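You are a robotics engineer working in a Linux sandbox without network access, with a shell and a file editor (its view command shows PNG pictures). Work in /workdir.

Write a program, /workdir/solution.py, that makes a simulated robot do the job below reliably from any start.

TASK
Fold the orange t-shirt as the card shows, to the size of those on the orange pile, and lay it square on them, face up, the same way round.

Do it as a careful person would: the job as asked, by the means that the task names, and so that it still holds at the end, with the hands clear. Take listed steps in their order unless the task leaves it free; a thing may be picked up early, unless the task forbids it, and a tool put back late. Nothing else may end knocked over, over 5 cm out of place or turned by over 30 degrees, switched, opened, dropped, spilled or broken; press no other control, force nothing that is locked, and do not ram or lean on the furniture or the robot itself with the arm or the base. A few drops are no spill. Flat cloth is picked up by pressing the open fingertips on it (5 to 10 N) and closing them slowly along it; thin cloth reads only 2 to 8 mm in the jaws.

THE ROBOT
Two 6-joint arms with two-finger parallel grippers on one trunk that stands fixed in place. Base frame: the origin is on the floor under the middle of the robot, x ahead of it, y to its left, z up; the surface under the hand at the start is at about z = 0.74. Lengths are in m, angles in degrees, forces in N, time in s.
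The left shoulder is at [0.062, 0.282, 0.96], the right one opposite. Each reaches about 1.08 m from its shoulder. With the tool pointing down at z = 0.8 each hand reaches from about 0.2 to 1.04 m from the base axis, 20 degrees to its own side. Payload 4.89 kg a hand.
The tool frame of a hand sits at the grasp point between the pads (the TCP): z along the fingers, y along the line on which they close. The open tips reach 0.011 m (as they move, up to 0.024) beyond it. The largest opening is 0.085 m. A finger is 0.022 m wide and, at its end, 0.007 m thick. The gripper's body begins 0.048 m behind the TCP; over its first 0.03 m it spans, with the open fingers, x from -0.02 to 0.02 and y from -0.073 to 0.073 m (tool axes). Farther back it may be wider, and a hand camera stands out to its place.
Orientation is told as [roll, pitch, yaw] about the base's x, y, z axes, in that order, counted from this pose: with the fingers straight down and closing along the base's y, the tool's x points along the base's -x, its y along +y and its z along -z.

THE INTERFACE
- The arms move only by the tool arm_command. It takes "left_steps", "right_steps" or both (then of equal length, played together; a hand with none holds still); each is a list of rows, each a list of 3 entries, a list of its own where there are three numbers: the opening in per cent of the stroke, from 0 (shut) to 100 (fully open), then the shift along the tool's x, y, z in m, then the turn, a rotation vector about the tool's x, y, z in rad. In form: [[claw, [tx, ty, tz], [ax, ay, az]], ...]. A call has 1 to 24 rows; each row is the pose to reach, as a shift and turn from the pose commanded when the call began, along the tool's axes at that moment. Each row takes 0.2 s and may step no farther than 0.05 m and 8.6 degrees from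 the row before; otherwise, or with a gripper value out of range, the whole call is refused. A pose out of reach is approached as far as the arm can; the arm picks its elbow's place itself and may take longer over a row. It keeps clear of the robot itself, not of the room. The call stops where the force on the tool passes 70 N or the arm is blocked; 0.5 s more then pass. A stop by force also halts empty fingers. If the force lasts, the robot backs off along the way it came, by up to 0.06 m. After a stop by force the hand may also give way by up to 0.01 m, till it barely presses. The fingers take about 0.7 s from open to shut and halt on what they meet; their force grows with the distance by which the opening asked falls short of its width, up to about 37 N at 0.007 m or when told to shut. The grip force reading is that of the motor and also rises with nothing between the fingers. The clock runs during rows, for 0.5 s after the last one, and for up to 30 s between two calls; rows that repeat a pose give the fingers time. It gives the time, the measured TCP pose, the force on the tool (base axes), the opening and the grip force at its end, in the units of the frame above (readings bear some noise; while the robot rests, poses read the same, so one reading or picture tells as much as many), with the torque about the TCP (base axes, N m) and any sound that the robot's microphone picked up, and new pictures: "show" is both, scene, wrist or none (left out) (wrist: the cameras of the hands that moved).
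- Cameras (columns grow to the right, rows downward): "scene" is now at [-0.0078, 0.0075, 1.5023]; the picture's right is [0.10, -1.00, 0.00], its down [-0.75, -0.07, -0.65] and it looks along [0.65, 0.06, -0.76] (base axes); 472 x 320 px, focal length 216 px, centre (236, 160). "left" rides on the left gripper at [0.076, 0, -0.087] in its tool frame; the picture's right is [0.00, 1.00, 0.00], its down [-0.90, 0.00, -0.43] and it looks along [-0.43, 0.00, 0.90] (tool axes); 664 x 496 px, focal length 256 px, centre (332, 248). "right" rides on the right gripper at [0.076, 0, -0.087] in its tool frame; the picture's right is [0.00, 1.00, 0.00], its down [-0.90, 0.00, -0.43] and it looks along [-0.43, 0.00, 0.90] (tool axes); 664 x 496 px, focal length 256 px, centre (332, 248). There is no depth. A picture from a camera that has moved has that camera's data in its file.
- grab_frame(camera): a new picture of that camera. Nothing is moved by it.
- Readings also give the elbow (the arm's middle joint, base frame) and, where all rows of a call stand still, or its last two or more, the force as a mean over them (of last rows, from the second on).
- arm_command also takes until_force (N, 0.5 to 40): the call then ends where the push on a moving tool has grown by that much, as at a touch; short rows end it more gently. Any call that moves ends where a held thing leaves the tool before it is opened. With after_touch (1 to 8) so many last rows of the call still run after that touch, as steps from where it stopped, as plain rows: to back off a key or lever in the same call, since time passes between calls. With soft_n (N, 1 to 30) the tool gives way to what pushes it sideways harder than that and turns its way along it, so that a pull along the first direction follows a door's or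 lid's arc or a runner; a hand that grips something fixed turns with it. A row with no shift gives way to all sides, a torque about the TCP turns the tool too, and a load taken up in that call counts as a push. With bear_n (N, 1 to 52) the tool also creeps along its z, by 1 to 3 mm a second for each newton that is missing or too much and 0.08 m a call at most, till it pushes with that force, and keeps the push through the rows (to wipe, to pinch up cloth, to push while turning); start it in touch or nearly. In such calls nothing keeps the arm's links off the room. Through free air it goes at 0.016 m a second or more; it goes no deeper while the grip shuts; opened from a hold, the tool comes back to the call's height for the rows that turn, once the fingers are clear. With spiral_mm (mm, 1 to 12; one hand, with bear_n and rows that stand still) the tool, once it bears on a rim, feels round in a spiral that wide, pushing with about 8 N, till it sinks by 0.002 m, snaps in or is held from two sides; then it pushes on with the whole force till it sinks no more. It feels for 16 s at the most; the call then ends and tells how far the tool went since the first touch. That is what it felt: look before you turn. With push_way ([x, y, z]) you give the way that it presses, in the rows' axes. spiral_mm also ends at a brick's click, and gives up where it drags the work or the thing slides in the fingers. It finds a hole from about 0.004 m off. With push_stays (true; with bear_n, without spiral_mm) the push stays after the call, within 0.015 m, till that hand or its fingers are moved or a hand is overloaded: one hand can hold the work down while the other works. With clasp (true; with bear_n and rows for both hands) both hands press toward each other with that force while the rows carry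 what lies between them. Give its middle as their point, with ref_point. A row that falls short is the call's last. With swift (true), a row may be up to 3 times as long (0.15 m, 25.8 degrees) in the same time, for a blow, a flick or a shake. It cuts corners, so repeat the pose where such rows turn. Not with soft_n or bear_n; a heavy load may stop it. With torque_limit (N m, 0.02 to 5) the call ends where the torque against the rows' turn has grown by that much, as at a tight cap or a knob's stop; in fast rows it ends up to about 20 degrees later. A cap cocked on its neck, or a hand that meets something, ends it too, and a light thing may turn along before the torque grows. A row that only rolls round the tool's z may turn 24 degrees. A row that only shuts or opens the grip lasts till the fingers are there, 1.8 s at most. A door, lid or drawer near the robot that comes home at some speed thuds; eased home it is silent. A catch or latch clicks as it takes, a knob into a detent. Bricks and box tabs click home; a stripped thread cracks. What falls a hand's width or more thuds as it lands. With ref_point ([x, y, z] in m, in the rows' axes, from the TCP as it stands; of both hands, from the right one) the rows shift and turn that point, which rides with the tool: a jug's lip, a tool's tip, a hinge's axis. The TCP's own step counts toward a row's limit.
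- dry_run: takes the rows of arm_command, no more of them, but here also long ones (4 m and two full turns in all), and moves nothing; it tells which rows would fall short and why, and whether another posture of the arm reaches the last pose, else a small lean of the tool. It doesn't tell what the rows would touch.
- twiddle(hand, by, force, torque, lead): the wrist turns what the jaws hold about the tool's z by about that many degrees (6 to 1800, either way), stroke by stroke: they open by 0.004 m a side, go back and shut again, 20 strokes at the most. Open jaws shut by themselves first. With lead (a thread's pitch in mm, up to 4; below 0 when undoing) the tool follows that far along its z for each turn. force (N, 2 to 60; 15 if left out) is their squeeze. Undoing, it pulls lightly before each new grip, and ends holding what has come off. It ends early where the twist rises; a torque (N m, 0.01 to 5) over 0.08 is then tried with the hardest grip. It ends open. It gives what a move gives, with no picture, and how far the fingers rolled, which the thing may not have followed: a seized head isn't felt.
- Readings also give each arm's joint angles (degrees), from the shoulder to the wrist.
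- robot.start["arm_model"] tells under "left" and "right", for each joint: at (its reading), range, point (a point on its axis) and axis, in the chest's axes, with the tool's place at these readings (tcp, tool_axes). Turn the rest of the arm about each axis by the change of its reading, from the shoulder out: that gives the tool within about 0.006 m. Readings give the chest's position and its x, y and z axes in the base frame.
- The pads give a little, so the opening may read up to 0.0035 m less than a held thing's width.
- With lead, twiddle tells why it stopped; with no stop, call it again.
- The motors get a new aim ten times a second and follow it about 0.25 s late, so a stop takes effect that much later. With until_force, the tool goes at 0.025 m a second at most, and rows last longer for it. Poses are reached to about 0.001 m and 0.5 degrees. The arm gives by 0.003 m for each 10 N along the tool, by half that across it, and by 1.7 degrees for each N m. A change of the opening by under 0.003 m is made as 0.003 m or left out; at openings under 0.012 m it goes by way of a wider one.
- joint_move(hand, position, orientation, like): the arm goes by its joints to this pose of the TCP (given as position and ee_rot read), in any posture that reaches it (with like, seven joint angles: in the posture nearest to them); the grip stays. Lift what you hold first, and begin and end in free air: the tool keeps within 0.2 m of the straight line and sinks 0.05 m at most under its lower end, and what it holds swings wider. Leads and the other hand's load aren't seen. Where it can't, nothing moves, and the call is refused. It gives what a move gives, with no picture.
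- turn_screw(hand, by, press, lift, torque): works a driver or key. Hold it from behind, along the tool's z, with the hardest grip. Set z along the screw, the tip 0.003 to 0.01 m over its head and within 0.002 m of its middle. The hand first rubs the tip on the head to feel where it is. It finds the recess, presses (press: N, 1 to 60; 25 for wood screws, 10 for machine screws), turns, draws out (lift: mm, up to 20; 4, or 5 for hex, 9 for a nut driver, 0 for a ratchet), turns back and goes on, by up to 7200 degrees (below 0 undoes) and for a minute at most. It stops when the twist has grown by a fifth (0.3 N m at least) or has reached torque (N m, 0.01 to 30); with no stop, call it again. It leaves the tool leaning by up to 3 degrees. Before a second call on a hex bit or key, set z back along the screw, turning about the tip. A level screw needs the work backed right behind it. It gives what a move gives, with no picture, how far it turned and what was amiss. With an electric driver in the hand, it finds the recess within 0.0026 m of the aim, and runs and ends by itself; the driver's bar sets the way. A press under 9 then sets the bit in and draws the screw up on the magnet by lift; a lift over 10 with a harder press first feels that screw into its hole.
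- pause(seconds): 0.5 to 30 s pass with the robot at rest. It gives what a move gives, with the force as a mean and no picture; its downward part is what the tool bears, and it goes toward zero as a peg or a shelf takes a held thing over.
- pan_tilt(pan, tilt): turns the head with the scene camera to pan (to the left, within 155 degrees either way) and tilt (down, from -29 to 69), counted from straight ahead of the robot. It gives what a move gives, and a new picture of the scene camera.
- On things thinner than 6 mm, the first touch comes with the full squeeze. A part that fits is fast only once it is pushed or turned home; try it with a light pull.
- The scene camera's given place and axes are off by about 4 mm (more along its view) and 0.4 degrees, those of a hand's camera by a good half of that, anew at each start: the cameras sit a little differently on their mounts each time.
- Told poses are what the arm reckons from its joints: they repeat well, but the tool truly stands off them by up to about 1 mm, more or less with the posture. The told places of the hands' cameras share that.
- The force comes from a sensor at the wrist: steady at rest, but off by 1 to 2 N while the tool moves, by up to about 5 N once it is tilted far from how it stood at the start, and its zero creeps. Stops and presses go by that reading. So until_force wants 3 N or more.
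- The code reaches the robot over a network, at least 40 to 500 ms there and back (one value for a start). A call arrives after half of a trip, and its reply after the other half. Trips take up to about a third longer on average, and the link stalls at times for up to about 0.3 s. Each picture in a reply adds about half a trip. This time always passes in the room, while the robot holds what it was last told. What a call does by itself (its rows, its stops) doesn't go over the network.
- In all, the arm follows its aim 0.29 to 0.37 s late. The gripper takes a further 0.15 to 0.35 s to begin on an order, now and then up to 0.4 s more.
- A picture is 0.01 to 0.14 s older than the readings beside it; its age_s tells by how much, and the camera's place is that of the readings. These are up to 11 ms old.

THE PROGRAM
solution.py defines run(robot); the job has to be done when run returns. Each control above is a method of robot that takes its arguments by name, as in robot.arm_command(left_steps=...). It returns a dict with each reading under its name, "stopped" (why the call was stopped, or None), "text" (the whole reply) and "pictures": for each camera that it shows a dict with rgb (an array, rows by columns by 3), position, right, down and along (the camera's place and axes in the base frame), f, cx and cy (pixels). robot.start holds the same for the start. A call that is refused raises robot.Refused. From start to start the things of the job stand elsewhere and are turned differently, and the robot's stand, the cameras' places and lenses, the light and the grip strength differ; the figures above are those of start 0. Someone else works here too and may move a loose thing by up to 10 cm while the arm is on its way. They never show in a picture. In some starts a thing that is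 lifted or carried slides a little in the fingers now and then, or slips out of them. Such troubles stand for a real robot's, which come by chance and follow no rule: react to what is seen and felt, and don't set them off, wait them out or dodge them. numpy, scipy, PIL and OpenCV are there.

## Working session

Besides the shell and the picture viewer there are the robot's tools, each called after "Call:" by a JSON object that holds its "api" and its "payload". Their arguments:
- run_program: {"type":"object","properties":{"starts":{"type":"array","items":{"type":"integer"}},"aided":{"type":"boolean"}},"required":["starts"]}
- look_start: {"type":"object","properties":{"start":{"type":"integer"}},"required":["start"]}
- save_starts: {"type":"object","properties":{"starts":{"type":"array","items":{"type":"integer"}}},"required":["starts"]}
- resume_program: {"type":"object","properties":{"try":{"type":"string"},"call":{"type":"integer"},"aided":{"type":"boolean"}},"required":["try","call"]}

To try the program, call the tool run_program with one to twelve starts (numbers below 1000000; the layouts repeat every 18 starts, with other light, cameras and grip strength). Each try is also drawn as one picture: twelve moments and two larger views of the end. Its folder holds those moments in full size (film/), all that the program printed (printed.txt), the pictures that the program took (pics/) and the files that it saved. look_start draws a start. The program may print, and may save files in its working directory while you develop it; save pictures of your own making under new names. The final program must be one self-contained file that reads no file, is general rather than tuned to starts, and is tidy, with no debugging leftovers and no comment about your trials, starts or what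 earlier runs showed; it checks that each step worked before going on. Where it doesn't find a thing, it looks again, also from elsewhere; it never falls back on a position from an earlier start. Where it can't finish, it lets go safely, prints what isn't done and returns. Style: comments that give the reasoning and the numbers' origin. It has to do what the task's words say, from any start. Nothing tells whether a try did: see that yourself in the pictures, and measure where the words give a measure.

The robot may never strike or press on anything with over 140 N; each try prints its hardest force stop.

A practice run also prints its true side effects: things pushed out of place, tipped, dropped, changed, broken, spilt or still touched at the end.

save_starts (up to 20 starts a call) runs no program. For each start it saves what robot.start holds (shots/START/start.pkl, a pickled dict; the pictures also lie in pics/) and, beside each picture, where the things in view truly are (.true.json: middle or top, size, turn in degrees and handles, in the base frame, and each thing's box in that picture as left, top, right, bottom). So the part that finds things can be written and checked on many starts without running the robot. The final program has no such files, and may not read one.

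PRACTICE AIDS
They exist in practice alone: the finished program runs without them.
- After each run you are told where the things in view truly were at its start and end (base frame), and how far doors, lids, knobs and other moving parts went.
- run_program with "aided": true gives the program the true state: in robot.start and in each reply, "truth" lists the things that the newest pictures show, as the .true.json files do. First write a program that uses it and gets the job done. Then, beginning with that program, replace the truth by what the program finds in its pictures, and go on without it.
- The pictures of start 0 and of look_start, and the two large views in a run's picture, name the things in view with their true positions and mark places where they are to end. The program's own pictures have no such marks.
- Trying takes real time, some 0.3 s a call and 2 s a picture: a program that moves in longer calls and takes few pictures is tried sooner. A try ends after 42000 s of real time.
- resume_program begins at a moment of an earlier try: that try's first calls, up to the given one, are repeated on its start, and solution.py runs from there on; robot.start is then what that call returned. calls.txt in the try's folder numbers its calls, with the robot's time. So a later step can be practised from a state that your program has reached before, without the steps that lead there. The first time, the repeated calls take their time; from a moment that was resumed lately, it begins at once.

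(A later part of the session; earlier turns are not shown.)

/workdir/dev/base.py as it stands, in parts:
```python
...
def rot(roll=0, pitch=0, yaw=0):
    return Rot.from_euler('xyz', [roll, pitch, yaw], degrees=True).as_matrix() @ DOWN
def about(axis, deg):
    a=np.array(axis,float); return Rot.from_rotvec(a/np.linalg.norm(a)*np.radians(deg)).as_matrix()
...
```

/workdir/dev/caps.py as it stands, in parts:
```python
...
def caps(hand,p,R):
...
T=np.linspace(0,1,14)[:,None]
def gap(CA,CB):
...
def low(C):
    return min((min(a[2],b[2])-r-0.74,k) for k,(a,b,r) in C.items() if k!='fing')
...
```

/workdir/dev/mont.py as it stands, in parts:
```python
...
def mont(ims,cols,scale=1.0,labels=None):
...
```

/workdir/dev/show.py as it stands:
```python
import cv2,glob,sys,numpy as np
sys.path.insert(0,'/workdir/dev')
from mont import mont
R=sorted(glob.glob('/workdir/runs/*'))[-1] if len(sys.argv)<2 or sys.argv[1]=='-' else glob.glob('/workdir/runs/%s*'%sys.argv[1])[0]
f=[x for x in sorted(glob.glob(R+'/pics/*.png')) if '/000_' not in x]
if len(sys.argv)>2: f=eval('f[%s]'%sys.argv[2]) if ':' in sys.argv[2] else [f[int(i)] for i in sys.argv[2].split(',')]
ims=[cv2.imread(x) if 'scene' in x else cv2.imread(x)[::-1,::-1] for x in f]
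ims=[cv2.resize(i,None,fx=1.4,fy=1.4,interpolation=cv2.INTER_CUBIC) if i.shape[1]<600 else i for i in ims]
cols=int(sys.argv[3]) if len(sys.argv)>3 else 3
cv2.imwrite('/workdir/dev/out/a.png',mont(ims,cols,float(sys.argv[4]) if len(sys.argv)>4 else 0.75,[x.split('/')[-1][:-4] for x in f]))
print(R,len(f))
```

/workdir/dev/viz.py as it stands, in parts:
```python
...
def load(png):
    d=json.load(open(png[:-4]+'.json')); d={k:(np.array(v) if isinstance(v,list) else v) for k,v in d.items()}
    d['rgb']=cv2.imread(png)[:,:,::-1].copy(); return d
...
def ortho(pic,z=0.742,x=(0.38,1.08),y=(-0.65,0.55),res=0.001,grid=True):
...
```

View /workdir/start0/pics/000_scene.png

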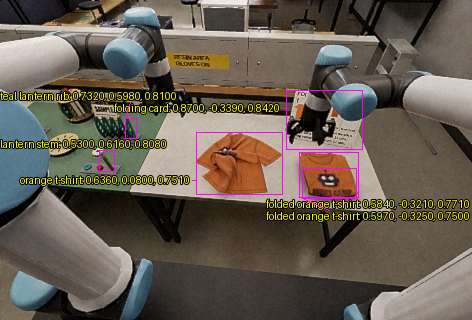

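```bash
cd /workdir; ls runs/005_start0/pics runs/008_start0/pics; cat runs/005_start0/printed.txt; cat runs/005_start0/calls.txt | cut -c1-200; cat runs/008_start0/printed.txt; cat dev/mont.py; ls shots/0 shots/0/pics; cat shots/0/pics/000_scene.true.json
```

```text
runs/005_start0/pics:
000_left.json
000_left.png
000_right.json
000_right.png
000_scene.json
000_scene.png
005_left.json
005_left.png
006_right.json
006_right.png
007_scene.json
007_scene.png
010_left.json
010_left.png
011_right.json
011_right.png
012_scene.json
012_scene.png
014_left.json
014_left.png
015_right.json
015_right.png
016_scene.json
016_scene.png
018_left.json
018_left.png
019_right.json
019_right.png
021_left.json
021_left.png
022_right.json
022_right.png
023_scene.json
023_scene.png

runs/008_start0/pics:
027_scene.json
027_scene.png
032_left.json
032_left.png
033_right.json
033_right.png
036_left.json
036_left.png
037_right.json
037_right.png
039_left.json
039_left.png
         t2.5 real 5 | l [0.7477, 0.1854, 0.7692] [-0.1, 0.1, 55.0] F[-0.3, -0.1, 1.1] w0.0295 g0 | r [0.7779, -0.0181, 0.7693] [0.1, 0.1, -25.1] F[0.1, -0.2, 0.1] w0.0295 g0
pinch    t9.3 real 102 | l [0.7482, 0.1854, 0.7664] [-0.1, 0.1, 54.9] F[-1.2, 0.6, 6.9] w0.0024 g37 | r [0.7781, -0.0174, 0.7668] [0.4, -0.1, -25.1] F[1.6, -0.4, 6.7] w0.0036 g15
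lift     t13.4 real 204 | l [0.9594, 0.2716, 1.2478] [-34.8, -65.1, 37.7] F[-2.0, -2.2, 1.9] w0.0024 g36 | r [0.9617, -0.0092, 1.2462] [34.3, -64.9, -37.0] F[-0.8, -2.2, -1.8] w0.0036 g14
   truth {'centre': [0.972, 0.126, 1.046], 'corners': [[1.008, 0.333, 1.122], [0.942, 0.29, 0.788], [0.968, -0.048, 0.796], [1.008, -0.07, 1.129]], 'top_z': 1.274, 'own_corners': [[0.942, 0.29, 0.788], [0.979, -0.051, 0.796], [1.008, -0.07, 1.129], [1.008, 0.333, 1.122]], 'lies_open': 0.13, 'neck': [0.994, 0.131, 1.257]}
DRY left hand would fall short: row 3, 4 (row 3: joint 4 at its end (1 is at the shoulder); short by 0.012 m and 0.0 degrees; another posture of the arm reaches the last pose)
lay      t17.1 real 289 | l [0.6791, 0.2713, 0.9488] [-35.3, -65.3, 38.1] F[-1.4, -2.0, 2.8] w0.0024 g36 | r [0.6804, -0.0114, 0.9482] [34.7, -64.9, -37.3] F[0.3, -1.3, -1.3] w0.0032 g14
   truth {'centre': [0.775, 0.123, 0.803], 'corners': [[0.968, 0.285, 0.747], [0.698, 0.284, 0.857], [0.706, -0.045, 0.794], [0.974, -0.048, 0.744]], 'top_z': 0.975, 'own_corners': [[0.96, 0.291, 0.742], [0.965, -0.054, 0.742], [0.765, -0.058, 0.834], [0.763, 0.302, 0.821]], 'lies_open': 0.54, 'neck': [0.713, 0.13, 0.958]}
lay      t19.2 real 338 | l [0.5333, 0.2716, 0.8128] [-35.4, -65.3, 38.2] F[-2.1, -2.6, 2.9] w0.0024 g36 | r [0.5304, -0.0129, 0.8083] [34.7, -64.9, -37.3] F[0.0, -1.9, -2.2] w0.0032 g14
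   truth {'centre': [0.711, 0.124, 0.752], 'corners': [[0.956, 0.296, 0.742], [0.555, 0.282, 0.792], [0.558, -0.033, 0.791], [0.951, -0.05, 0.744]], 'top_z': 0.838, 'own_corners': [[0.956, 0.296, 0.742], [0.942, -0.056, 0.742], [0.652, -0.053, 0.759], [0.664, 0.293, 0.763]], 'lies_open': 0.77, 'neck': [0.563, 0.129, 0.821]}
open     t21.4 real 362 | l [0.5333, 0.2715, 0.8128] [-34.7, -64.8, 37.6] F[-2.0, -1.9, 2.6] w0.0344 g0 | r [0.5304, -0.0129, 0.8082] [34.5, -64.9, -37.1] F[-0.4, -3.1, -1.6] w0.0344 g0
   truth {'centre': [0.707, 0.128, 0.745], 'corners': [[0.517, 0.269, 0.758], [0.542, -0.025, 0.766], [0.948, -0.051, 0.744], [0.956, 0.296, 0.742]], 'top_z': 0.777, 'own_corners': [[0.956, 0.296, 0.742], [0.939, -0.056, 0.741], [0.648, -0.049, 0.76], [0.665, 0.294, 0.764]], 'lies_open': 0.86, 'neck': [0.488, 0.143, 0.742]}
away     t22.5 real 366 | l [0.5301, 0.2712, 0.8126] [-34.7, -64.8, 37.6] F[-1.8, -1.3, 2.4] w0.0344 g0 | r [0.4996, -0.0125, 0.8053] [35.3, -65.3, -37.9] F[-0.2, -3.1, -1.3] w0.0344 g0
   truth {'centre': [0.707, 0.128, 0.745], 'corners': [[0.517, 0.269, 0.758], [0.542, -0.025, 0.766], [0.948, -0.051, 0.744], [0.956, 0.296, 0.742]], 'top_z': 0.777, 'own_corners': [[0.956, 0.296, 0.742], [0.939, -0.056, 0.741], [0.648, -0.049, 0.76], [0.665, 0.294, 0.764]], 'lies_open': 0.86, 'neck': [0.488, 0.143, 0.742]}
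1 2.5 s arm_command
2 9.3 s arm_command
3 13.4 s arm_command
4 13.5 s grab_frame
5 13.6 s grab_frame
6 13.7 s grab_frame
7 13.7 s dry_run
8 17.1 s arm_command
9 17.1 s grab_frame
10 17.2 s grab_frame
11 17.3 s grab_frame
12 19.2 s arm_command
13 19.3 s grab_frame
14 19.4 s grab_frame
15 19.4 s grab_frame
16 21.4 s arm_command
17 21.5 s grab_frame
18 21.6 s grab_frame
19 22.5 s arm_command
20 22.6 s grab_frame
21 22.7 s grab_frame
22 22.8 s grab_frame
         t28.4 real 28 | l [0.6396, 0.2747, 0.7734] [0.1, -0.1, 70.1] F[-0.5, -0.4, 1.3] w0.0183 g0 | r [0.625, -0.025, 0.7729] [0.0, -0.1, -70.0] F[0.4, -0.1, 1.3] w0.0211 g0
         t31.1 real 73 | l [0.6193, 0.3247, 0.7705] [-0.1, 0.0, 70.1] F[0.2, -1.7, 2.6] w0.0183 g0 | r [0.6051, -0.0757, 0.7668] [0.0, -0.1, -70.0] F[0.1, 0.0, 1.4] w0.0216 g0
   truth {'centre': [0.698, 0.146, 0.744], 'corners': [[0.519, 0.305, 0.752], [0.576, -0.069, 0.745], [0.935, -0.031, 0.743], [0.949, 0.314, 0.742]], 'top_z': 0.773, 'own_corners': [[0.949, 0.314, 0.742], [0.926, -0.038, 0.741], [0.618, -0.096, 0.741], [0.641, 0.338, 0.752]], 'lies_open': 0.91, 'neck': [0.486, 0.155, 0.745]}
         t34.0 real 125 | l [0.5998, 0.3754, 0.7686] [0.0, -0.1, 70.1] F[-0.2, -0.6, 0.0] w0.0183 g0 | r [0.5858, -0.1243, 0.7663] [0.3, 0.0, -69.9] F[0.8, 2.1, 4.7] w0.0216 g0
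   truth {'centre': [0.696, 0.147, 0.744], 'corners': [[0.931, 0.339, 0.742], [0.58, 0.381, 0.741], [0.594, -0.138, 0.741], [0.935, -0.014, 0.753]], 'top_z': 0.769, 'own_corners': [[0.931, 0.339, 0.742], [0.935, -0.013, 0.741], [0.594, -0.138, 0.741], [0.614, 0.392, 0.749]], 'lies_open': 0.92, 'neck': [0.499, 0.139, 0.748]}
         t37.4 real 144 | l [0.7577, 0.1322, 1.1152] [0.1, 14.7, 1.0] F[0.9, 0.3, -0.4] w0.0853 g0 | r [0.5498, -0.2989, 1.0012] [-0.3, 0.5, -0.1] F[0.1, 0.0, -0.3] w0.0848 g0
   truth {'centre': [0.696, 0.145, 0.744], 'corners': [[0.93, 0.339, 0.742], [0.573, 0.373, 0.741], [0.59, -0.133, 0.743], [0.936, -0.015, 0.753]], 'top_z': 0.769, 'own_corners': [[0.93, 0.339, 0.742], [0.936, -0.013, 0.741], [0.59, -0.133, 0.743], [0.605, 0.387, 0.75]], 'lies_open': 0.92, 'neck': [0.494, 0.135, 0.743]}
import cv2,numpy as np,sys
def mont(ims,cols,scale=1.0,labels=None):
    ims=[cv2.resize(i,None,fx=scale,fy=scale,interpolation=cv2.INTER_AREA if scale<1 else cv2.INTER_CUBIC) if scale!=1 else i.copy() for i in ims]
    h=max(i.shape[0] for i in ims); w=max(i.shape[1] for i in ims)
    rows=(len(ims)+cols-1)//cols
    o=np.zeros((rows*h,cols*w,3),np.uint8)
    for k,i in enumerate(ims):
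        if i.ndim==2: i=cv2.cvtColor(i,cv2.COLOR_GRAY2BGR)
        if labels: cv2.putText(i,str(labels[k]),(4,16),0,0.55,(0,255,255),2)
        o[k//cols*h:k//cols*h+i.shape[0],k%cols*w:k%cols*w+i.shape[1]]=i
    return o
if __name__=='__main__':
    out,cols,scale=sys.argv[1],int(sys.argv[2]),float(sys.argv[3])
    cv2.imwrite(out,mont([cv2.imread(f) for f in sys.argv[4:]],cols,scale,[f[-24:-4] for f in sys.argv[4:]]))
shots/0:
pics
start.pkl

shots/0/pics:
000_left.json
000_left.png
000_left.true.json
000_right.json
000_right.png
000_right.true.json
000_scene.json
000_scene.png
000_scene.true.json
{"time_s": 0.0, "things": [{"name": "orange t-shirt", "centre": [0.636, 0.08, 0.751], "corners": [[0.609, 0.257, 0.742], [0.478, -0.074, 0.742], [0.691, -0.143, 0.742], [0.825, 0.123, 0.749]], "top_z": 0.792, "own_corners": [[0.534, 0.212, 0.742], [0.478, -0.074, 0.742], [0.702, -0.138, 0.741], [0.622, 0.257, 0.741]], "lies_open": 0.54, "neck": [0.808, 0.122, 0.742], "box": [196, 132, 282, 194]}, {"name": "folded orange t-shirt", "centre": [0.584, -0.321, 0.771], "size": [0.215, 0.244, 0.021], "yaw": -86.0, "tilt": 0, "foot_top_z": [0.761, 0.781], "box": [299, 152, 358, 197]}, {"name": "folded orange t-shirt", "centre": [0.597, -0.325, 0.75], "size": [0.215, 0.244, 0.021], "yaw": -88.0, "tilt": 0, "foot_top_z": [0.738, 0.762], "box": [302, 168, 356, 198]}, {"name": "folding card", "centre": [0.87, -0.339, 0.842], "size": [0.32, 0.158, 0.205], "yaw": -100.0, "tilt": 0, "foot_top_z": [0.74, 0.945], "box": [286, 90, 362, 149]}, {"name": "lantern stem", "centre": [0.53, 0.616, 0.808], "size": [0.015, 0.015, 0.124], "yaw": -90.0, "tilt": 0, "foot_top_z": [0.746, 0.87], "box": [99, 150, 114, 171]}, {"name": "teal lantern rib", "centre": [0.732, 0.598, 0.81], "size": [0.042, 0.004,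 0.127], "yaw": -180.0, "tilt": 0, "foot_top_z": [0.746, 0.873], "box": [125, 118, 136, 138]}]}
```

```bash
cd /workdir; python dev/show.py 005 : 4 0.6; cp dev/out/a.png dev/out/b.png; python - <<'E'
import sys; sys.path.insert(0,'dev')
from viz import *
from mont import mont
a=ortho(load('runs/008_start0/pics/039_left.png'),x=(0.4,1.02),y=(-0.5,0.5),res=0.0012)
import glob
print(glob.glob('runs/002*/pics/*.png'))
cv2.imwrite('dev/out/a.png',a)
E
```

```text
/workdir/runs/005_start0 14
['runs/002_start1/pics/000_scene.png', 'runs/002_start1/pics/000_left.png', 'runs/002_start1/pics/000_right.png']
```

View /workdir/dev/out/b.png

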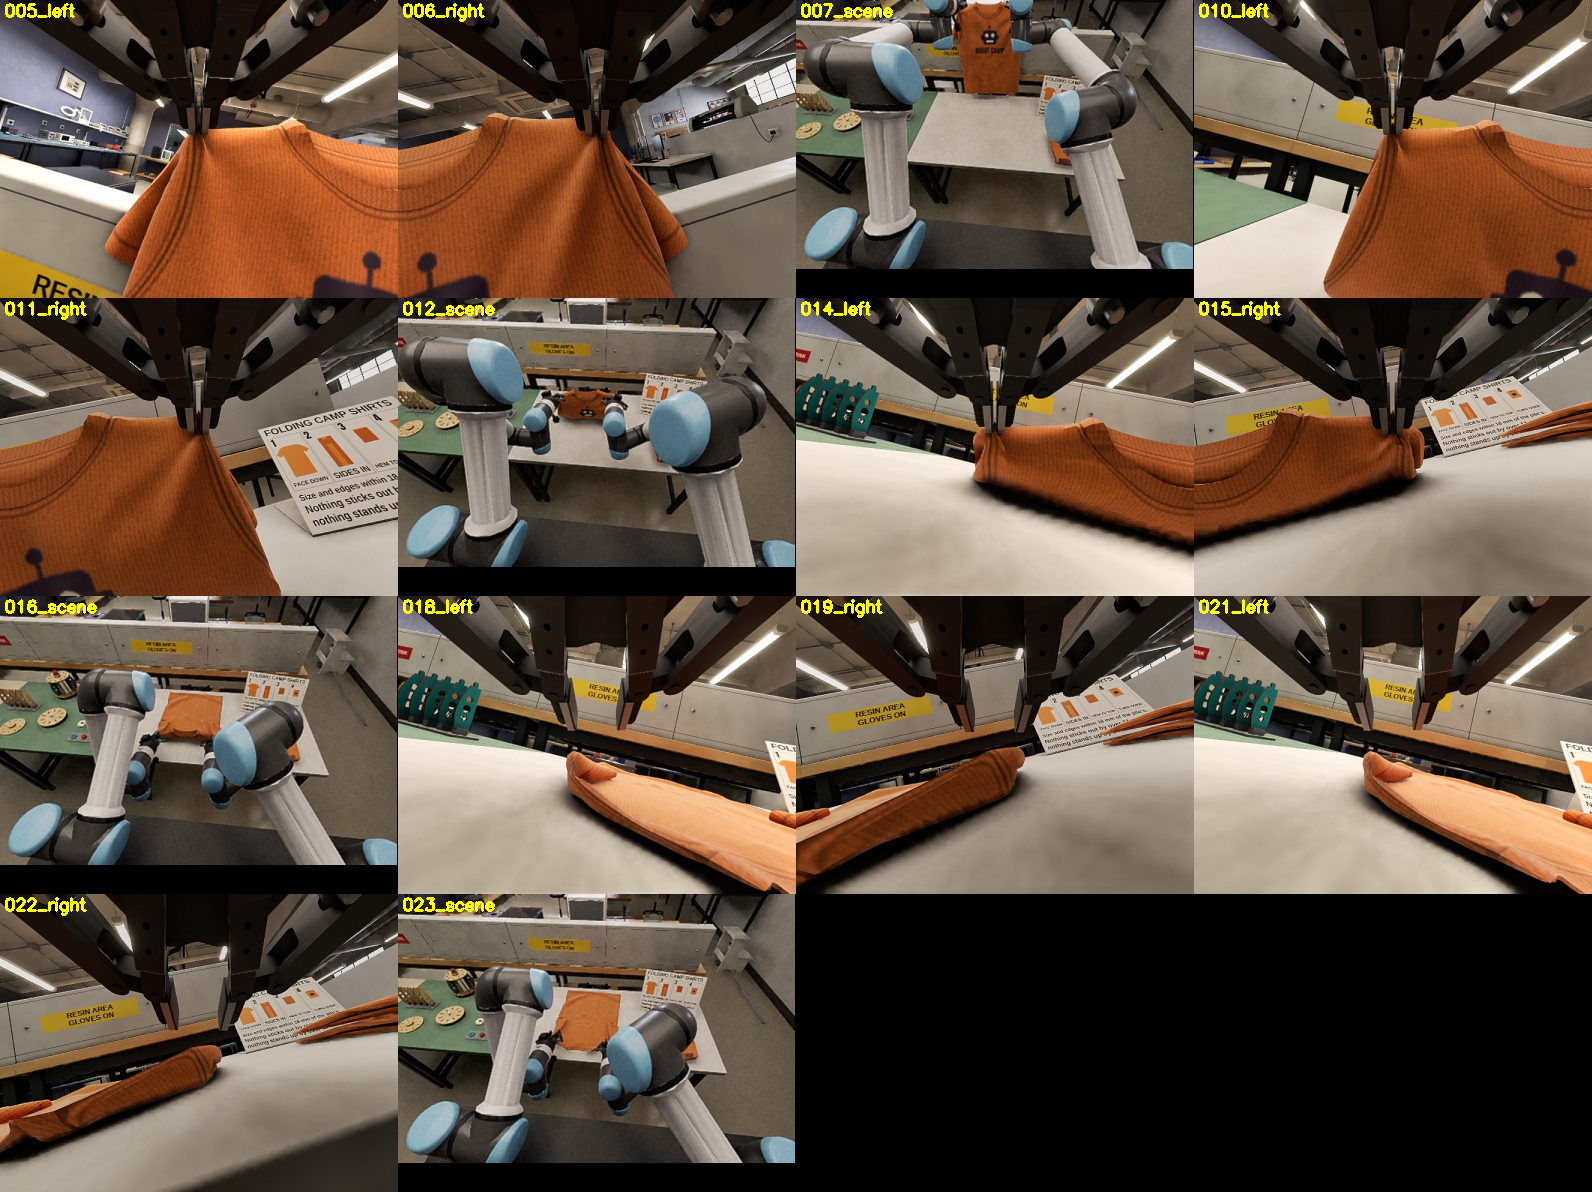

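View /workdir/dev/out/a.png

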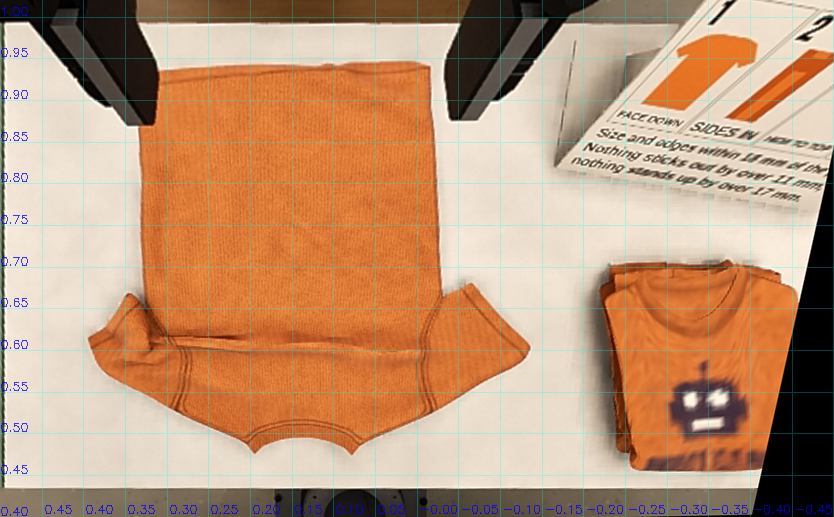

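```bash
cd /workdir; ls pics runs/003_start0/pics runs/004_start0/pics; python - <<'E'
import pickle,numpy as np
s=pickle.load(open('shots/0/start.pkl','rb'))
print(s.keys())
import pprint; pprint.pprint(s['arm_model'],width=170)
for i in range(18):
    s=pickle.load(open('shots/%d/start.pkl'%i,'rb'))
    print(i,s['left_position'],s['left_ee_rot'],s['right_position'],s['right_ee_rot'],s['chest position'],s['head pan, tilt'])
E
```

```text
pics:

runs/003_start0/pics:
000_left.json
000_left.png
000_right.json
000_right.png
000_scene.json
000_scene.png
002_right.json
002_right.png
003_left.json
003_left.png
005_right.json
005_right.png
006_left.json
006_left.png
009_scene.json
009_scene.png

runs/004_start0/pics:
000_left.json
000_left.png
000_right.json
000_right.png
000_scene.json
000_scene.png
003_left.json
003_left.png
004_right.json
004_right.png
010_left.json
010_left.png
011_right.json
011_right.png
013_left.json
013_left.png
014_right.json
014_right.png
015_scene.json
015_scene.png
017_left.json
017_left.png
018_right.json
018_right.png
019_scene.json
019_scene.png
dict_keys(['stopped', 'text', 'time', 'left_position', 'left_ee_rot', 'left_wrist_force', 'left_ft_torque', 'left_grip_width', 'left_finger_force', 'left_joint angles', 'left_elbow', 'right_position', 'right_ee_rot', 'right_wrist_force', 'right_ft_torque', 'right_grip_width', 'right_finger_force', 'right_joint angles', 'right_elbow', 'chest position', 'chest axes', 'head pan, tilt', 'pictures', 'arm_model'])
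{'left': {'at': [-0.85, 3.26, 0.0, 100.25, 103.57, 90.0, -0.83],
          'axis': [[0.0, 0.0, -1.0],
                   [-0.0149, 0.9999, 0.0],
                   [0.0, 0.0, 0.0],
                   [-0.0149, 0.9999, 0.0],
                   [0.0149, -0.9999, 0.0],
                   [0.9999, 0.0149, 0.0012],
                   [-0.0012, -0.0001, 1.0]],
          'point': [[0.06, 0.42, 0.0],
                    [0.0621, 0.282, 0.0],
                    [0.0621, 0.282, 0.0],
                    [0.0843, 0.4134, 0.4243],
                    [0.4654, 0.419, 0.3328],
                    [0.4673, 0.2921, 0.3328],
                    [0.5674, 0.2935, 0.2329]],
          'range': [[-170.0, 170.0], [-95.0, 112.0], [0.0, 0.0], [2.0, 164.0], [-66.0, 273.0], [-170.0, 170.0], [-175.0, 175.0]],
          'slides': [False, False, False, False, False, False, False],
          'tcp': [0.5675, 0.2936, 0.0908],
          'tool_axes': [[-1.0, -0.0004, -0.0012], [-0.0004, 1.0, 0.0001], [0.0012, 0.0001, -1.0]]},
 'right': {'at': [12.82, 6.96, 0.0, 105.03, 112.04, 89.92, 12.69],
           'axis': [[0.0, 0.0, 1.0],
                    [-0.2219, 0.9751, 0.0],
                    [0.0, 0.0, 0.0],
                    [-0.2219, 0.9751, 0.0],
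                    [0.2219, -0.9751, 0.0],
                    [-0.9751, -0.2219, -0.0009],
                    [0.0006, 0.0015, -1.0]],
           'point': [[0.06, -0.42, 0.0],
                     [0.0294, -0.2854, 0.0],
                     [0.0294, -0.2854, 0.0],
                     [0.1087, -0.4017, 0.4219],
                     [0.4631, -0.3211, 0.2751],
                     [0.4349, -0.1972, 0.2751],
                     [0.5325, -0.1749, 0.1752]],
           'range': [[-170.0, 170.0], [-95.0, 112.0], [0.0, 0.0], [2.0, 164.0], [-66.0, 273.0], [-170.0, 170.0], [-175.0, 175.0]],
           'slides': [False, False, False, False, False, False, False],
           'tcp': [0.5326, -0.1747, 0.0331],
           'tool_axes': [[-1.0, -0.0023, -0.0006], [-0.0023, 1.0, 0.0015], [0.0006, 0.0015, -1.0]]}}
0 [0.5676, 0.2937, 1.0506] [0.0, -0.1, 0.0] [0.5326, -0.1746, 0.993] [0.1, 0.0, 0.1] [-0.0, 0.0, 0.9602] [5.5, 49.1]
1 [0.6329, 0.1454, 1.0626] [0.0, 0.0, 0.0] [0.6811, -0.3689, 1.0493] [-0.1, 0.0, 0.0] [-0.0002, -0.0001, 0.9599] [-9.5, 49.4]
2 [0.5927, 0.248, 1.072] [0.0, 0.0, 0.0] [0.6007, -0.3568, 0.9859] [0.0, 0.1, 0.0] [0.0002, 0.0001, 0.9599] [-6.5, 50.2]
3 [0.5679, 0.229, 0.9964] [0.0, 0.0, 0.0] [0.633, -0.233, 1.0501] [0.0, 0.1, 0.0] [0.0001, -0.0001, 0.9601] [1.8, 47.4]
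4 [0.7236, 0.3466, 0.987] [0.0, 0.0, 0.0] [0.6541, -0.2883, 0.9845] [0.0, 0.0, 0.0] [-0.0, 0.0001, 0.96] [-0.4, 47.5]
5 [0.6962, 0.3505, 1.0025] [-0.1, 0.1, -0.1] [0.5215, -0.2943, 1.0232] [0.0, 0.0, 0.0] [0.0002, -0.0, 0.9601] [-4.6, 48.1]
6 [0.499, 0.2554, 1.0338] [0.0, 0.0, 0.0] [0.5476, -0.2951, 1.0354] [0.0, -0.2, 0.0] [-0.0001, 0.0, 0.9599] [-7.7, 49.9]
7 [0.5492, 0.1131, 1.0614] [0.1, -0.1, -0.1] [0.5031, -0.3194, 1.0404] [0.0, 0.0, 0.0] [0.0, 0.0001, 0.96] [-10.2, 50.0]
8 [0.5006, 0.252, 1.087] [0.0, 0.0, -0.1] [0.7119, -0.3175, 0.9862] [0.0, 0.0, -0.1] [-0.0001, 0.0002, 0.9599] [-2.2, 47.2]
9 [0.6326, 0.3573, 0.9887] [0.0, 0.0, 0.0] [0.6083, -0.1102, 1.0436] [0.0, 0.0, 0.0] [-0.0001, 0.0002, 0.96] [6.5, 48.4]
10 [0.5404, 0.1479, 0.9966] [0.0, 0.0, 0.0] [0.5342, -0.2586, 1.0159] [-0.1, 0.1, 0.0] [-0.0, 0.0002, 0.9603] [-16.6, 51.0]
11 [0.6021, 0.186, 1.0504] [0.0, 0.0, 0.0] [0.6297, -0.2762, 0.9893] [0.0, 0.0, 0.0] [-0.0, 0.0001, 0.9602] [-2.6, 47.5]
12 [0.6916, 0.2834, 1.0287] [0.0, 0.0, 0.0] [0.5644, -0.2418, 1.0794] [0.0, 0.2, -0.1] [-0.0001, -0.0, 0.9599] [9.6, 48.4]
13 [0.6313, 0.2188, 1.0874] [0.0, -0.1, 0.0] [0.5433, -0.2974, 1.0765] [0.0, -0.1, -0.2] [-0.0002, 0.0002, 0.9599] [0.2, 48.8]
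14 [0.658, 0.1457, 0.9966] [0.0, 0.0, 0.0] [0.6157, -0.3962, 1.0866] [-0.1, 0.0, 0.0] [0.0002, -0.0001, 0.9599] [1.1, 49.4]
15 [0.6784, 0.2941, 1.0424] [0.0, 0.1, -0.1] [0.6413, -0.2977, 1.0275] [0.0, 0.0, 0.0] [0.0001, -0.0001, 0.9601] [0.5, 49.9]
16 [0.5351, 0.1683, 1.0755] [0.0, -0.1, 0.0] [0.6588, -0.3626, 1.0175] [-0.1, 0.0, 0.0] [0.0, 0.0001, 0.9599] [-20.0, 40.9]
17 [0.571, 0.3777, 0.9969] [0.0, 0.0, 0.0] [0.5384, -0.1556, 1.0118] [0.0, 0.0, 0.0] [0.0001, -0.0001, 0.9601] [7.7, 46.1]
```

```bash
cd /workdir; python - <<'E'
import sys; sys.path.insert(0,'dev')
from viz import *
from mont import mont
a=ortho(load('runs/003_start0/pics/003_left.png'),x=(0.42,0.9),y=(-0.2,0.32),res=0.0007)
b=ortho(load('runs/003_start0/pics/006_left.png'),x=(0.42,0.9),y=(-0.2,0.32),res=0.0007)
c=ortho(load('runs/003_start0/pics/005_right.png'),z=0.781,x=(0.42,0.9),y=(-0.6,-0.08),res=0.0007)
d=load('runs/003_start0/pics/002_right.png')['rgb'][::-1,::-1,::-1].copy()
cv2.imwrite('dev/out/a.png',mont([a,b,c,d],2))
E
```

```text
(no output)
```

View /workdir/dev/out/a.png

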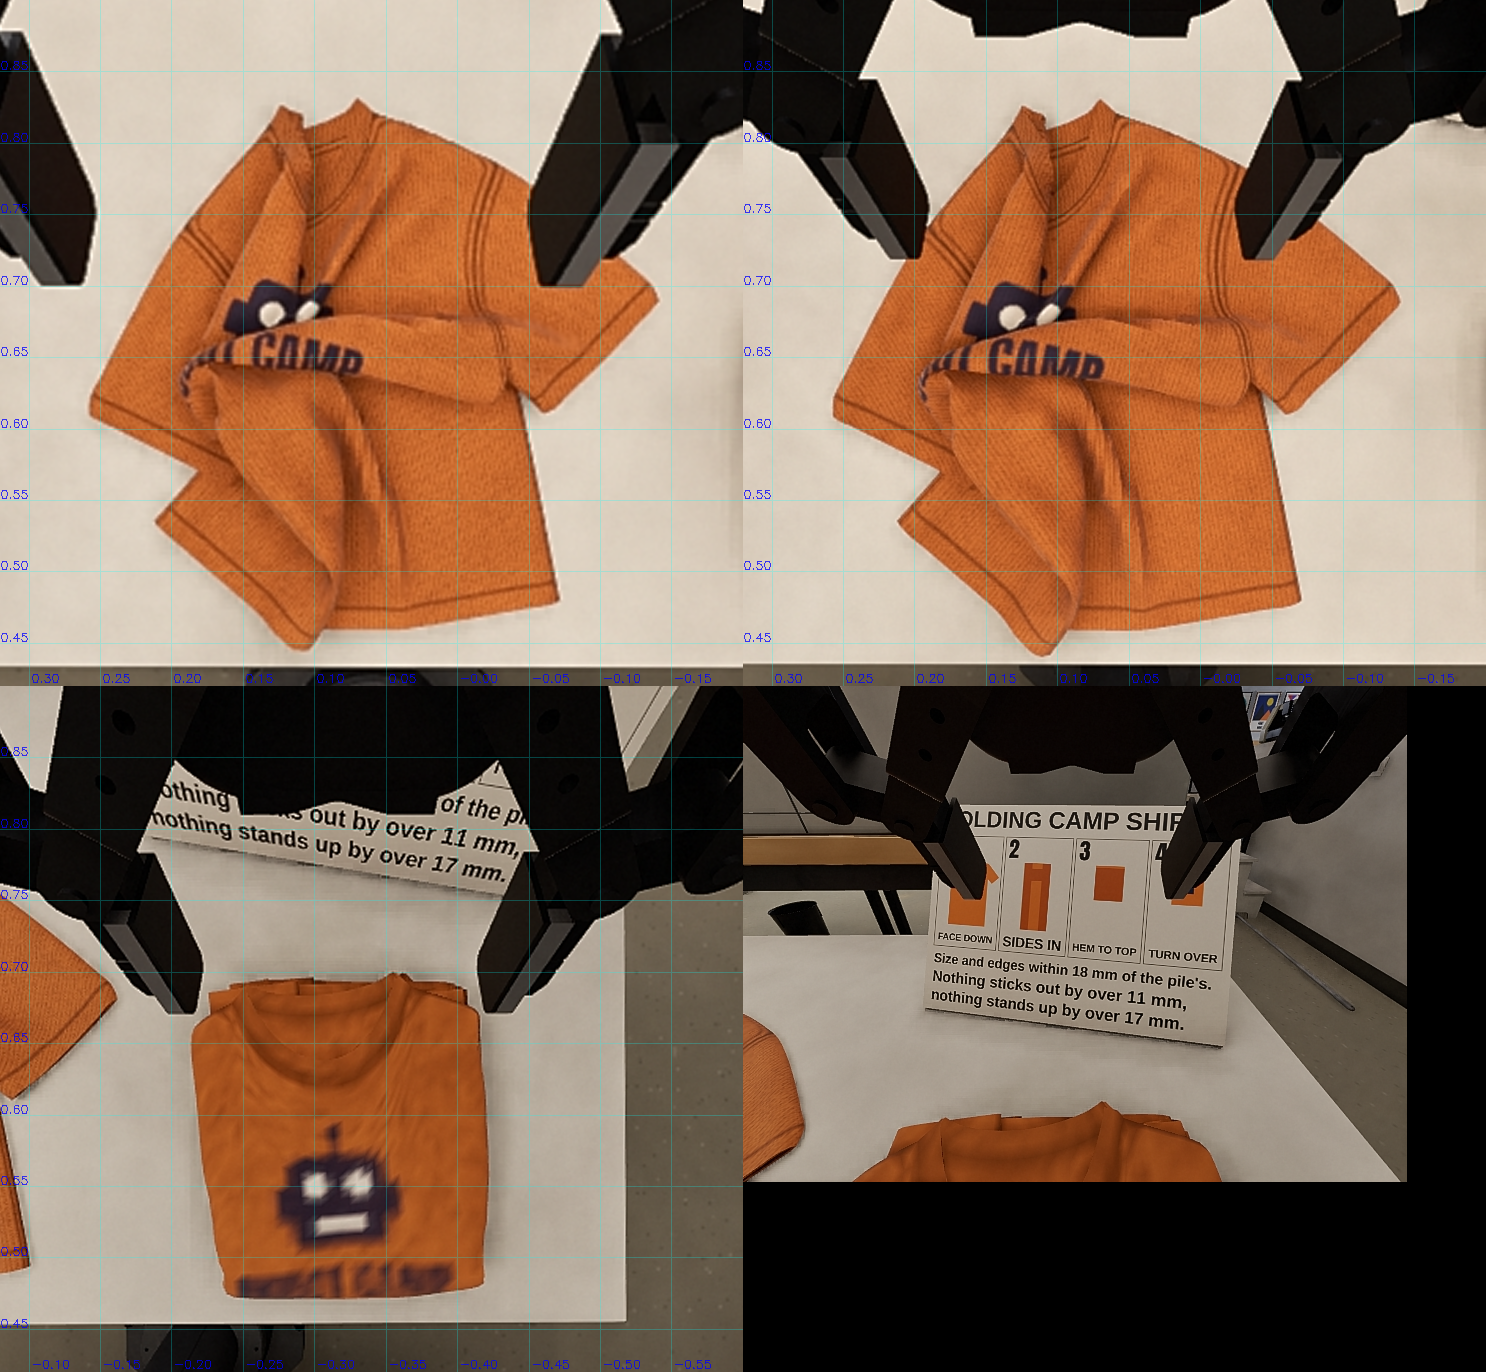

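```bash
cd /workdir/dev; cat > ik2.py <<'E'
import numpy as np,pickle
from base import rot,about,tip
from caps import caps,gap,low
from scipy.spatial.transform import Rotation as Rot
M=pickle.load(open('/workdir/shots/0/start.pkl','rb'))['arm_model']
IDX=[0,1,3,4,5,6]
def fk(hand,q):
    m=M[hand]; R=np.eye(3); t=np.zeros(3)
    for k,i in enumerate(IDX):
        Ri=about(m['axis'][i],q[k]-m['at'][i]); p=np.array(m['point'][i])
        t=t+R@(p-Ri@p); R=R@Ri
    return R@np.array(m['tcp'])+t+(0,0,0.96), R@np.array(m['tool_axes']).T
def joints(hand,p,R):
    s=1 if hand=='left' else -1
    B=np.array([0.06,0.42*s,0.96]); z=R[:,2]; p=np.array(p,float)
    w=p-0.2423*z; d=w-B
    r=np.hypot(d[0],d[1]); a=np.arctan2(d[1],d[0])+s*np.arcsin(min(1,0.1265/r))
    f=np.array([np.cos(a),np.sin(a),0]); l=np.array([-np.sin(a),np.cos(a),0])
    ax5=np.cross(z,l); n=np.linalg.norm(ax5); ax5/=n
    e=w-0.1*ax5-B; u,v=e@f,e[2]; D=np.hypot(u,v)
    t=np.arctan2(v,u)+np.arccos(np.clip((0.425**2+D*D-0.392**2)/(2*0.425*D),-1,1))
    q2=90-np.degrees(t); q3=180-np.degrees(np.arccos(np.clip((0.425**2+0.392**2-D*D)/(2*0.425*0.392),-1,1)))
    q4=q2+q3+np.degrees(np.arctan2(ax5[2],ax5@f))
    q5=90+s*np.degrees(np.arcsin(z@l))
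    y0=np.cross(ax5,z)
    q6=s*np.degrees(np.arctan2(-R[:,0]@y0,-R[:,0]@ax5))
    return np.array([-s*np.degrees(a),q2,q3,q4,q5,q6]),D
def check(L=None,R=None):
    out=''
    C={}
    for h,g in (('left',L),('right',R)):
        if g is None: continue
        q,D=joints(h,*g[:2]); C[h]=caps(h,*g[:2])[0]
        out+='%s %s D%.2f low %.3f %-5s| '%(h[0],np.round(q).astype(int),D,*low({k:v for k,v in C[h].items() if max(v[0][0],v[1][0])+v[2]>0.435}))
    if len(C)==2: out+='gap %.3f %s'%gap(C['left'],C['right'])
    return out
if __name__=='__main__':
    for h,p,R in (('left',[0.5333,0.2716,0.8128],rot(-35.4,-65.3,38.2)),('right',[0.53,-0.0129,0.808],rot(34.7,-64.9,-37.3)),('left',[0.75,0.18,0.77],rot(0,0,55)),('right',[0.75,0.18,0.77],rot(10,-20,55))):
        q,D=joints(h,p,R); P,RR=fk(h,q); print(h,q.round(),P-p,np.degrees(Rot.from_matrix(RR.T@R).as_rotvec()).round(1))
E
python ik2.py; grep -h "joint angles" -r ../runs/00[3-9]*/printed.txt | head
```

```text
left [  5.  61. 141. 272.  95.  17.] [-7.55720397e-04 -7.41872090e-03  1.75176411e-05] [0. 0. 0.]
right [ 44.  57. 115. 235. 130.  33.] [-0.00537387  0.00542474  0.00015433] [-0.  0.  0.]
left [  9.  47.  81. 128.  90.  64.] [-0.00121899 -0.00741424  0.00027051] [-0.  0.  0.]
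right [ 28.  65.  50. 129.  72. -26.] [-0.00349538  0.00656105  0.0001746 ] [-0.  0.  0.]
left_joint angles: [14.6, 41.5, 0.0, 39.3, 56.6, 84.0, 13.1]
right_joint angles: [-5.9, 21.6, 0.0, 114.6, 171.0, 86.6, -4.7]
left_joint angles: [15.1, 49.3, 0.0, 44.5, 69.7, 83.7, 13.7]
right_joint angles: [-2.7, 32.5, 0.0, 73.4, 81.3, 91.3, -2.4]
left_joint angles: [-35.9, -21.5, 0.0, 128.1, 106.7, 89.9, -35.6]
right_joint angles: [-35.7, -20.9, 0.0, 127.7, 106.6, 90.0, -35.7]
dict_keys(['stopped', 'text', 'time', 'left_position', 'left_ee_rot', 'left_wrist_force', 'left_ft_torque', 'left_grip_width', 'left_finger_force', 'left_joint angles', 'left_elbow', 'right_position', 'right_ee_rot', 'right_wrist_force', 'right_ft_torque', 'right_grip_width', 'right_finger_force', 'right_joint angles', 'right_elbow', 'chest position', 'chest axes', 'head pan, tilt', 'truth', 'pictures']) [{'name': 'orange t-shirt', 'centre': [0.636, 0.08, 0.751], 'corners': [[0.609, 0.257, 0.742], [0.478, -0.074, 0.742], [0.691, -0.143, 0.742], [0.825, 0.123, 0.749]], 'top_z': 0.792, 'own_corners': [[0.534, 0.212, 0.742], [0.478, -0.074, 0.742], [0.702, -0.138, 0.741], [0.622, 0.257, 0.741]], 'lies_open': 0.54, 'neck': [0.808, 0.122, 0.742]}, {'name': 'lantern stem', 'centre': [0.53, 0.616, 0.808], 'size': [0.015, 0.015, 0.124], 'yaw': -90.0, 'tilt': 0, 'foot_top_z': [0.746, 0.87]}, {'name': 'stem holder', 'centre': [0.53, 0.674, 0.748], 'size': [0.17, 0.056, 0.017], 'yaw': -90.0, 'tilt': 0, 'foot_top_z': [0.74, 0.757]}, {'name': 'folded orange t-shirt', 'centre': [0.584, -0.321, 0.771], 'size': [0.215, 0.244, 0.021], 'yaw': -86.0, 'tilt': 0, 'foot_top_z': [0.761, 0.781]}, {'name': 'folded orange t-shirt', 'centre': [0.597, -0.325, 0.75], 'size': [0.215, 0.244, 0.021], 'yaw': -88.0, 'tilt': 0, 'foot_top_z': [0.738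, 0.762]}, {'name': 'teal lantern rib', 'centre': [0.732, 0.598, 0.81], 'size': [0.042, 0.004, 0.127], 'yaw': -180.0, 'tilt': 0, 'foot_top_z': [0.746, 0.873]}, {'name': 'teal lantern rib', 'centre': [0.732, 0.636, 0.81], 'size': [0.042, 0.004, 0.127], 'yaw': -180.0, 'tilt': 0, 'foot_top_z': [0.746, 0.873]}, {'name': 'teal lantern rib', 'centre': [0.732, 0.674, 0.81], 'size': [0.042, 0.004, 0.127], 'yaw': -180.0, 'tilt': 0, 'foot_top_z': [0.746, 0.873]}, {'name': 'teal lantern rib', 'centre': [0.732, 0.712, 0.81], 'size': [0.042, 0.004, 0.127], 'yaw': -180.0, 'tilt': 0, 'foot_top_z': [0.746, 0.873]}]
left_joint angles: [8.4, 46.3, 0.0, 82.4, 128.8, 89.8, 63.5]
right_joint angles: [19.8, 58.2, 0.0, 58.4, 116.7, 89.6, 44.8]
```

```bash
cd /workdir/dev; sed -i 's/0.1265/0.134/' ik2.py; python ik2.py; cat > t1.py <<'E'
from ik2 import *
for phi in (21,):
  u=np.array([np.cos(np.radians(phi)),np.sin(np.radians(phi)),0]); v=np.array([-u[1],u[0],0]); Z=np.array([0,0,1.])
  for ay in (-0.07,0.0,0.1):
    a=np.array([0.462,ay,0.74])
    for w,al in ((0.142,0.06),(0.19,0.09)):
      print('ay',ay,'w',w)
      for d,z,pitch in ((0.48,0.50-al+0.06,-70),(0.48,0.50-al+0.06,-55),(0.44,0.38,-60),(0.2,0.15,-60),(al,0.035,-60),(al,0.035,-50),(al,0.035,-40)):
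        g=[(a+d*u+s*w*v+z*Z, about(Z,phi)@about((0,1,0),pitch)@rot(0,0,s*15)) for s in (1,-1)]
        print('  ',d,round(z,2),pitch,check(*g))
print('pack grasp')
for y in (-0.08,0.0,0.1):
  for pitch in (-50,-60,-75,-90):
    for sp in (0,15):
      g=[((0.425,y+s*0.072,0.75), about((0,0,1),-s*sp)@about((0,1,0),pitch)@rot(0,0,-s*90)) for s in (1,-1)]
      print(y,pitch,sp,g[0][1][:,0].round(1),check(*g))
E
python t1.py
```

```text
left [  3.  62. 141. 273.  93.  16.] [-8.60058881e-05  5.43091636e-05  1.73846680e-05] [0. 0. 0.]
right [ 43.  57. 115. 235. 129.  33.] [-1.94834849e-04 -9.88143748e-07  1.54041863e-04] [-0.  0.  0.]
left [  9.  47.  81. 128.  90.  64.] [-1.87114848e-05 -1.00299536e-05  2.70416073e-04] [-0.  0.  0.]
right [ 28.  65.  50. 129.  72. -27.] [ 6.37162247e-05 -4.13041222e-05  1.74633485e-04] [-0.  0.  0.]
ay -0.07 w 0.142
   0.48 0.5 -70 l [ 12  30  75 171 121  28] D0.65 low 0.440 w2   | r [ 14  48  44 162  83  13] D0.76 low 0.438 w2   | gap 0.166 jaw-jaw
   0.48 0.5 -55 l [ 11  28  67 145 116  35] D0.68 low 0.473 cam  | r [ 14  50  30 135  84  11] D0.79 low 0.450 fore | gap 0.166 jaw-jaw
   0.44 0.38 -60 l [ 14  29  87 171 119  34] D0.59 low 0.342 cam  | r [ 14  44  63 166  84  11] D0.70 low 0.342 cam  | gap 0.166 jaw-jaw
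   0.2 0.15 -60 l [ 31  37 120 204 133  48] D0.41 low 0.112 cam  | r [ 10  40 118 217  80   9] D0.42 low 0.112 cam  | gap 0.166 jaw-jaw
   0.06 0.04 -60 l [ 46  50 125 209 143  65] D0.38 low 0.027 jaw  | r [  5  57 135 251  76   7] D0.31 low -0.003 cam  | gap 0.166 jaw-jaw
   0.06 0.04 -50 l [ 43  43 127 198 134  68] D0.36 low 0.035 jaw  | r [  6  48 136 233  79   5] D0.31 low 0.019 cam  | gap 0.166 jaw-jaw
   0.06 0.04 -40 l [ 40  37 128 187 124  69] D0.36 low 0.042 jaw  | r [  8  40 135 214  81   5] D0.31 low 0.040 cam  | gap 0.166 jaw-jaw
ay -0.07 w 0.19
   0.48 0.47 -70 l [  9  27  84 178 118  26] D0.61 low 0.409 w2   | r [ 10  48  48 166  80  11] D0.75 low 0.408 w2   | gap 0.262 jaw-jaw
   0.48 0.47 -55 l [  7  24  78 153 113  32] D0.64 low 0.443 cam  | r [ 11  49  36 140  81   9] D0.78 low 0.443 cam  | gap 0.262 jaw-jaw
   0.44 0.38 -60 l [ 10  25  94 175 116  32] D0.56 low 0.342 cam  | r [ 10  44  63 166  80   9] D0.70 low 0.342 cam  | gap 0.262 jaw-jaw
   0.2 0.15 -60 l [ 27  35 127 211 130  44] D0.37 low 0.112 cam  | r [  4  40 118 216  76   6] D0.42 low 0.112 cam  | gap 0.262 jaw-jaw
   0.09 0.04 -60 l [ 39  52 130 222 139  56] D0.35 low 0.027 jaw  | r [ -1  56 131 245  71   4] D0.34 low -0.003 cam  | gap 0.262 jaw-jaw
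   0.09 0.04 -50 l [ 36  44 133 209 130  60] D0.33 low 0.035 jaw  | r [  1  47 132 228  75   2] D0.33 low 0.019 cam  | gap 0.262 jaw-jaw
   0.09 0.04 -40 l [ 33  36 133 196 121  61] D0.32 low 0.040 cam  | r [  2  40 131 209  78   0] D0.34 low 0.040 cam  | gap 0.262 jaw-jaw
ay 0.0 w 0.142
   0.48 0.5 -70 l [  6  27  80 174 115  25] D0.63 low 0.439 w2   | r [ 19  55  31 156  88  14] D0.79 low 0.405 elbow| gap 0.166 jaw-jaw
   0.48 0.5 -55 l [  5  25  72 149 111  31] D0.66 low 0.473 cam  | r [ 19  66   0 121  88  14] D0.82 low 0.337 elbow| gap 0.166 jaw-jaw
   0.44 0.38 -60 l [  7  26  92 175 114  30] D0.57 low 0.342 cam  | r [ 19  49  54 163  88  14] D0.73 low 0.342 cam  | gap 0.166 jaw-jaw
   0.2 0.15 -60 l [ 23  35 127 213 127  41] D0.37 low 0.112 cam  | r [ 18  42 111 214  87  13] D0.46 low 0.112 cam  | gap 0.166 jaw-jaw
   0.06 0.04 -60 l [ 39  52 133 226 138  56] D0.33 low 0.027 jaw  | r [ 17  56 129 245  86  13] D0.35 low -0.003 cam  | gap 0.166 jaw-jaw
   0.06 0.04 -50 l [ 36  44 135 212 130  59] D0.31 low 0.035 jaw  | r [ 17  48 130 228  87  12] D0.34 low 0.019 cam  | gap 0.166 jaw-jaw
   0.06 0.04 -40 l [ 32  36 136 199 121  60] D0.31 low 0.042 jaw  | r [ 17  41 129 210  88  12] D0.35 low 0.040 cam  | gap 0.166 jaw-jaw
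ay 0.0 w 0.19
   0.48 0.47 -70 l [  2  24  88 181 111  23] D0.59 low 0.409 w2   | r [ 15  54  38 162  85  13] D0.77 low 0.408 w2   | gap 0.262 jaw-jaw
   0.48 0.47 -55 l [  1  22  81 156 108  28] D0.62 low 0.443 cam  | r [ 16  57  22 134  86  12] D0.80 low 0.394 elbow| gap 0.262 jaw-jaw
   0.44 0.38 -60 l [  3  23  97 178 110  27] D0.54 low 0.342 cam  | r [ 15  48  56 163  85  12] D0.72 low 0.342 cam  | gap 0.262 jaw-jaw
   0.2 0.15 -60 l [ 18  34 133 220 123  37] D0.33 low 0.112 cam  | r [ 12  42 113 214  83  11] D0.45 low 0.112 cam  | gap 0.262 jaw-jaw
   0.09 0.04 -60 l [ 30  54 137 239 133  47] D0.30 low 0.027 jaw  | r [ 10  55 127 241  81   9] D0.37 low -0.003 cam  | gap 0.230 elbow-elbow
   0.09 0.04 -50 l [ 27  45 140 224 125  51] D0.28 low 0.035 jaw  | r [ 11  48 127 225  82   8] D0.36 low 0.019 cam  | gap 0.261 elbow-elbow
   0.09 0.04 -40 l [ 24  37 141 208 117  52] D0.28 low 0.040 cam  | r [ 11  41 126 207  84   8] D0.37 low 0.040 cam  | gap 0.262 jaw-jaw
ay 0.1 w 0.142
   0.48 0.5 -70 l [ -4  24  84 177 106  21] D0.61 low 0.438 w2   | r [ 26  71   0 141  94  17] D0.84 low 0.299 elbow| gap 0.166 jaw-jaw
   0.48 0.5 -55 l [ -4  22  76 152 103  25] D0.64 low 0.473 cam  | r [ 25  67   0 122  94  18] D0.87 low 0.327 elbow| gap 0.166 jaw-jaw
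   0.44 0.38 -60 l [ -3  23  97 179 106  24] D0.54 low 0.342 cam  | r [ 26  59  35 154  94  17] D0.78 low 0.342 cam  | gap 0.166 jaw-jaw
   0.2 0.15 -60 l [  9  34 135 225 116  31] D0.31 low 0.112 cam  | r [ 28  46 101 207  96  18] D0.52 low 0.112 cam  | gap 0.166 jaw-jaw
   0.06 0.04 -60 l [ 24  57 142 250 128  42] D0.27 low 0.027 jaw  | r [ 30  56 119 234  98  19] D0.42 low -0.003 cam  | gap 0.145 elbow-elbow
   0.06 0.04 -50 l [ 21  48 145 234 121  45] D0.25 low 0.035 jaw  | r [ 29  49 120 219  96  20] D0.41 low 0.019 cam  | gap 0.166 jaw-jaw
   0.06 0.04 -40 l [ 17  38 146 217 113  46] D0.24 low 0.042 jaw  | r [ 29  43 119 202  95  21] D0.42 low 0.040 cam  | gap 0.166 jaw-jaw
ay 0.1 w 0.19
   0.48 0.47 -70 l [ -8  22  91 183 102  19] D0.57 low 0.408 w2   | r [ 22  73   0 143  91  15] D0.82 low 0.168 upper| gap 0.262 jaw-jaw
   0.48 0.47 -55 l [ -9  20  84 158 100  22] D0.61 low 0.443 cam  | r [ 22  69   0 124  91  16] D0.85 low 0.316 elbow| gap 0.262 jaw-jaw
   0.44 0.38 -60 l [ -8  21 101 180 101  22] D0.52 low 0.342 cam  | r [ 22  57  39 156  91  16] D0.77 low 0.342 cam  | gap 0.262 jaw-jaw
   0.2 0.15 -60 l [  2  33 140 231 110  27] D0.28 low 0.112 cam  | r [ 23  45 103 209  92  16] D0.51 low 0.112 cam  | gap 0.262 jaw-jaw
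   0.09 0.04 -60 l [ 12  61 145 261 118  33] D0.25 low 0.027 jaw  | r [ 23  56 117 233  92  16] D0.42 low -0.003 cam  | gap 0.235 elbow-elbow
   0.09 0.04 -50 l [ 10  51 148 245 113  36] D0.22 low 0.035 jaw  | r [ 23  49 118 218  92  16] D0.42 low 0.019 cam  | gap 0.262 jaw-jaw
   0.09 0.04 -40 l [  7  39 149 226 107  37] D0.22 low 0.040 cam  | r [ 23  44 117 201  91  17] D0.43 low 0.040 cam  | gap 0.262 jaw-jaw
pack graspTraceback (most recent call last):
  File "/workdir/dev/t1.py", line 16, in <module>
    print(y,pitch,sp,g[0][1][:,0].round(1),check(*g))
                                           ~~~~~^^^^
  File "/workdir/dev/ik2.py", line 34, in check
    out+='%s %s D%.2f low %.3f %-5s| '%(h[0],np.round(q).astype(int),D,*low({k:v for k,v in C[h].items() if max(v[0][0],v[1][0])+v[2]>0.435}))
                                                                        ~~~^^^^^^^^^^^^^^^^^^^^^^^^^^^^^^^^^^^^^^^^^^^^^^^^^^^^^^^^^^^^^^^^^^
  File "/workdir/dev/caps.py", line 29, in low
    return min((min(a[2],b[2])-r-0.74,k) for k,(a,b,r) in C.items() if k!='fing')
ValueError: min() iterable argument is empty
```

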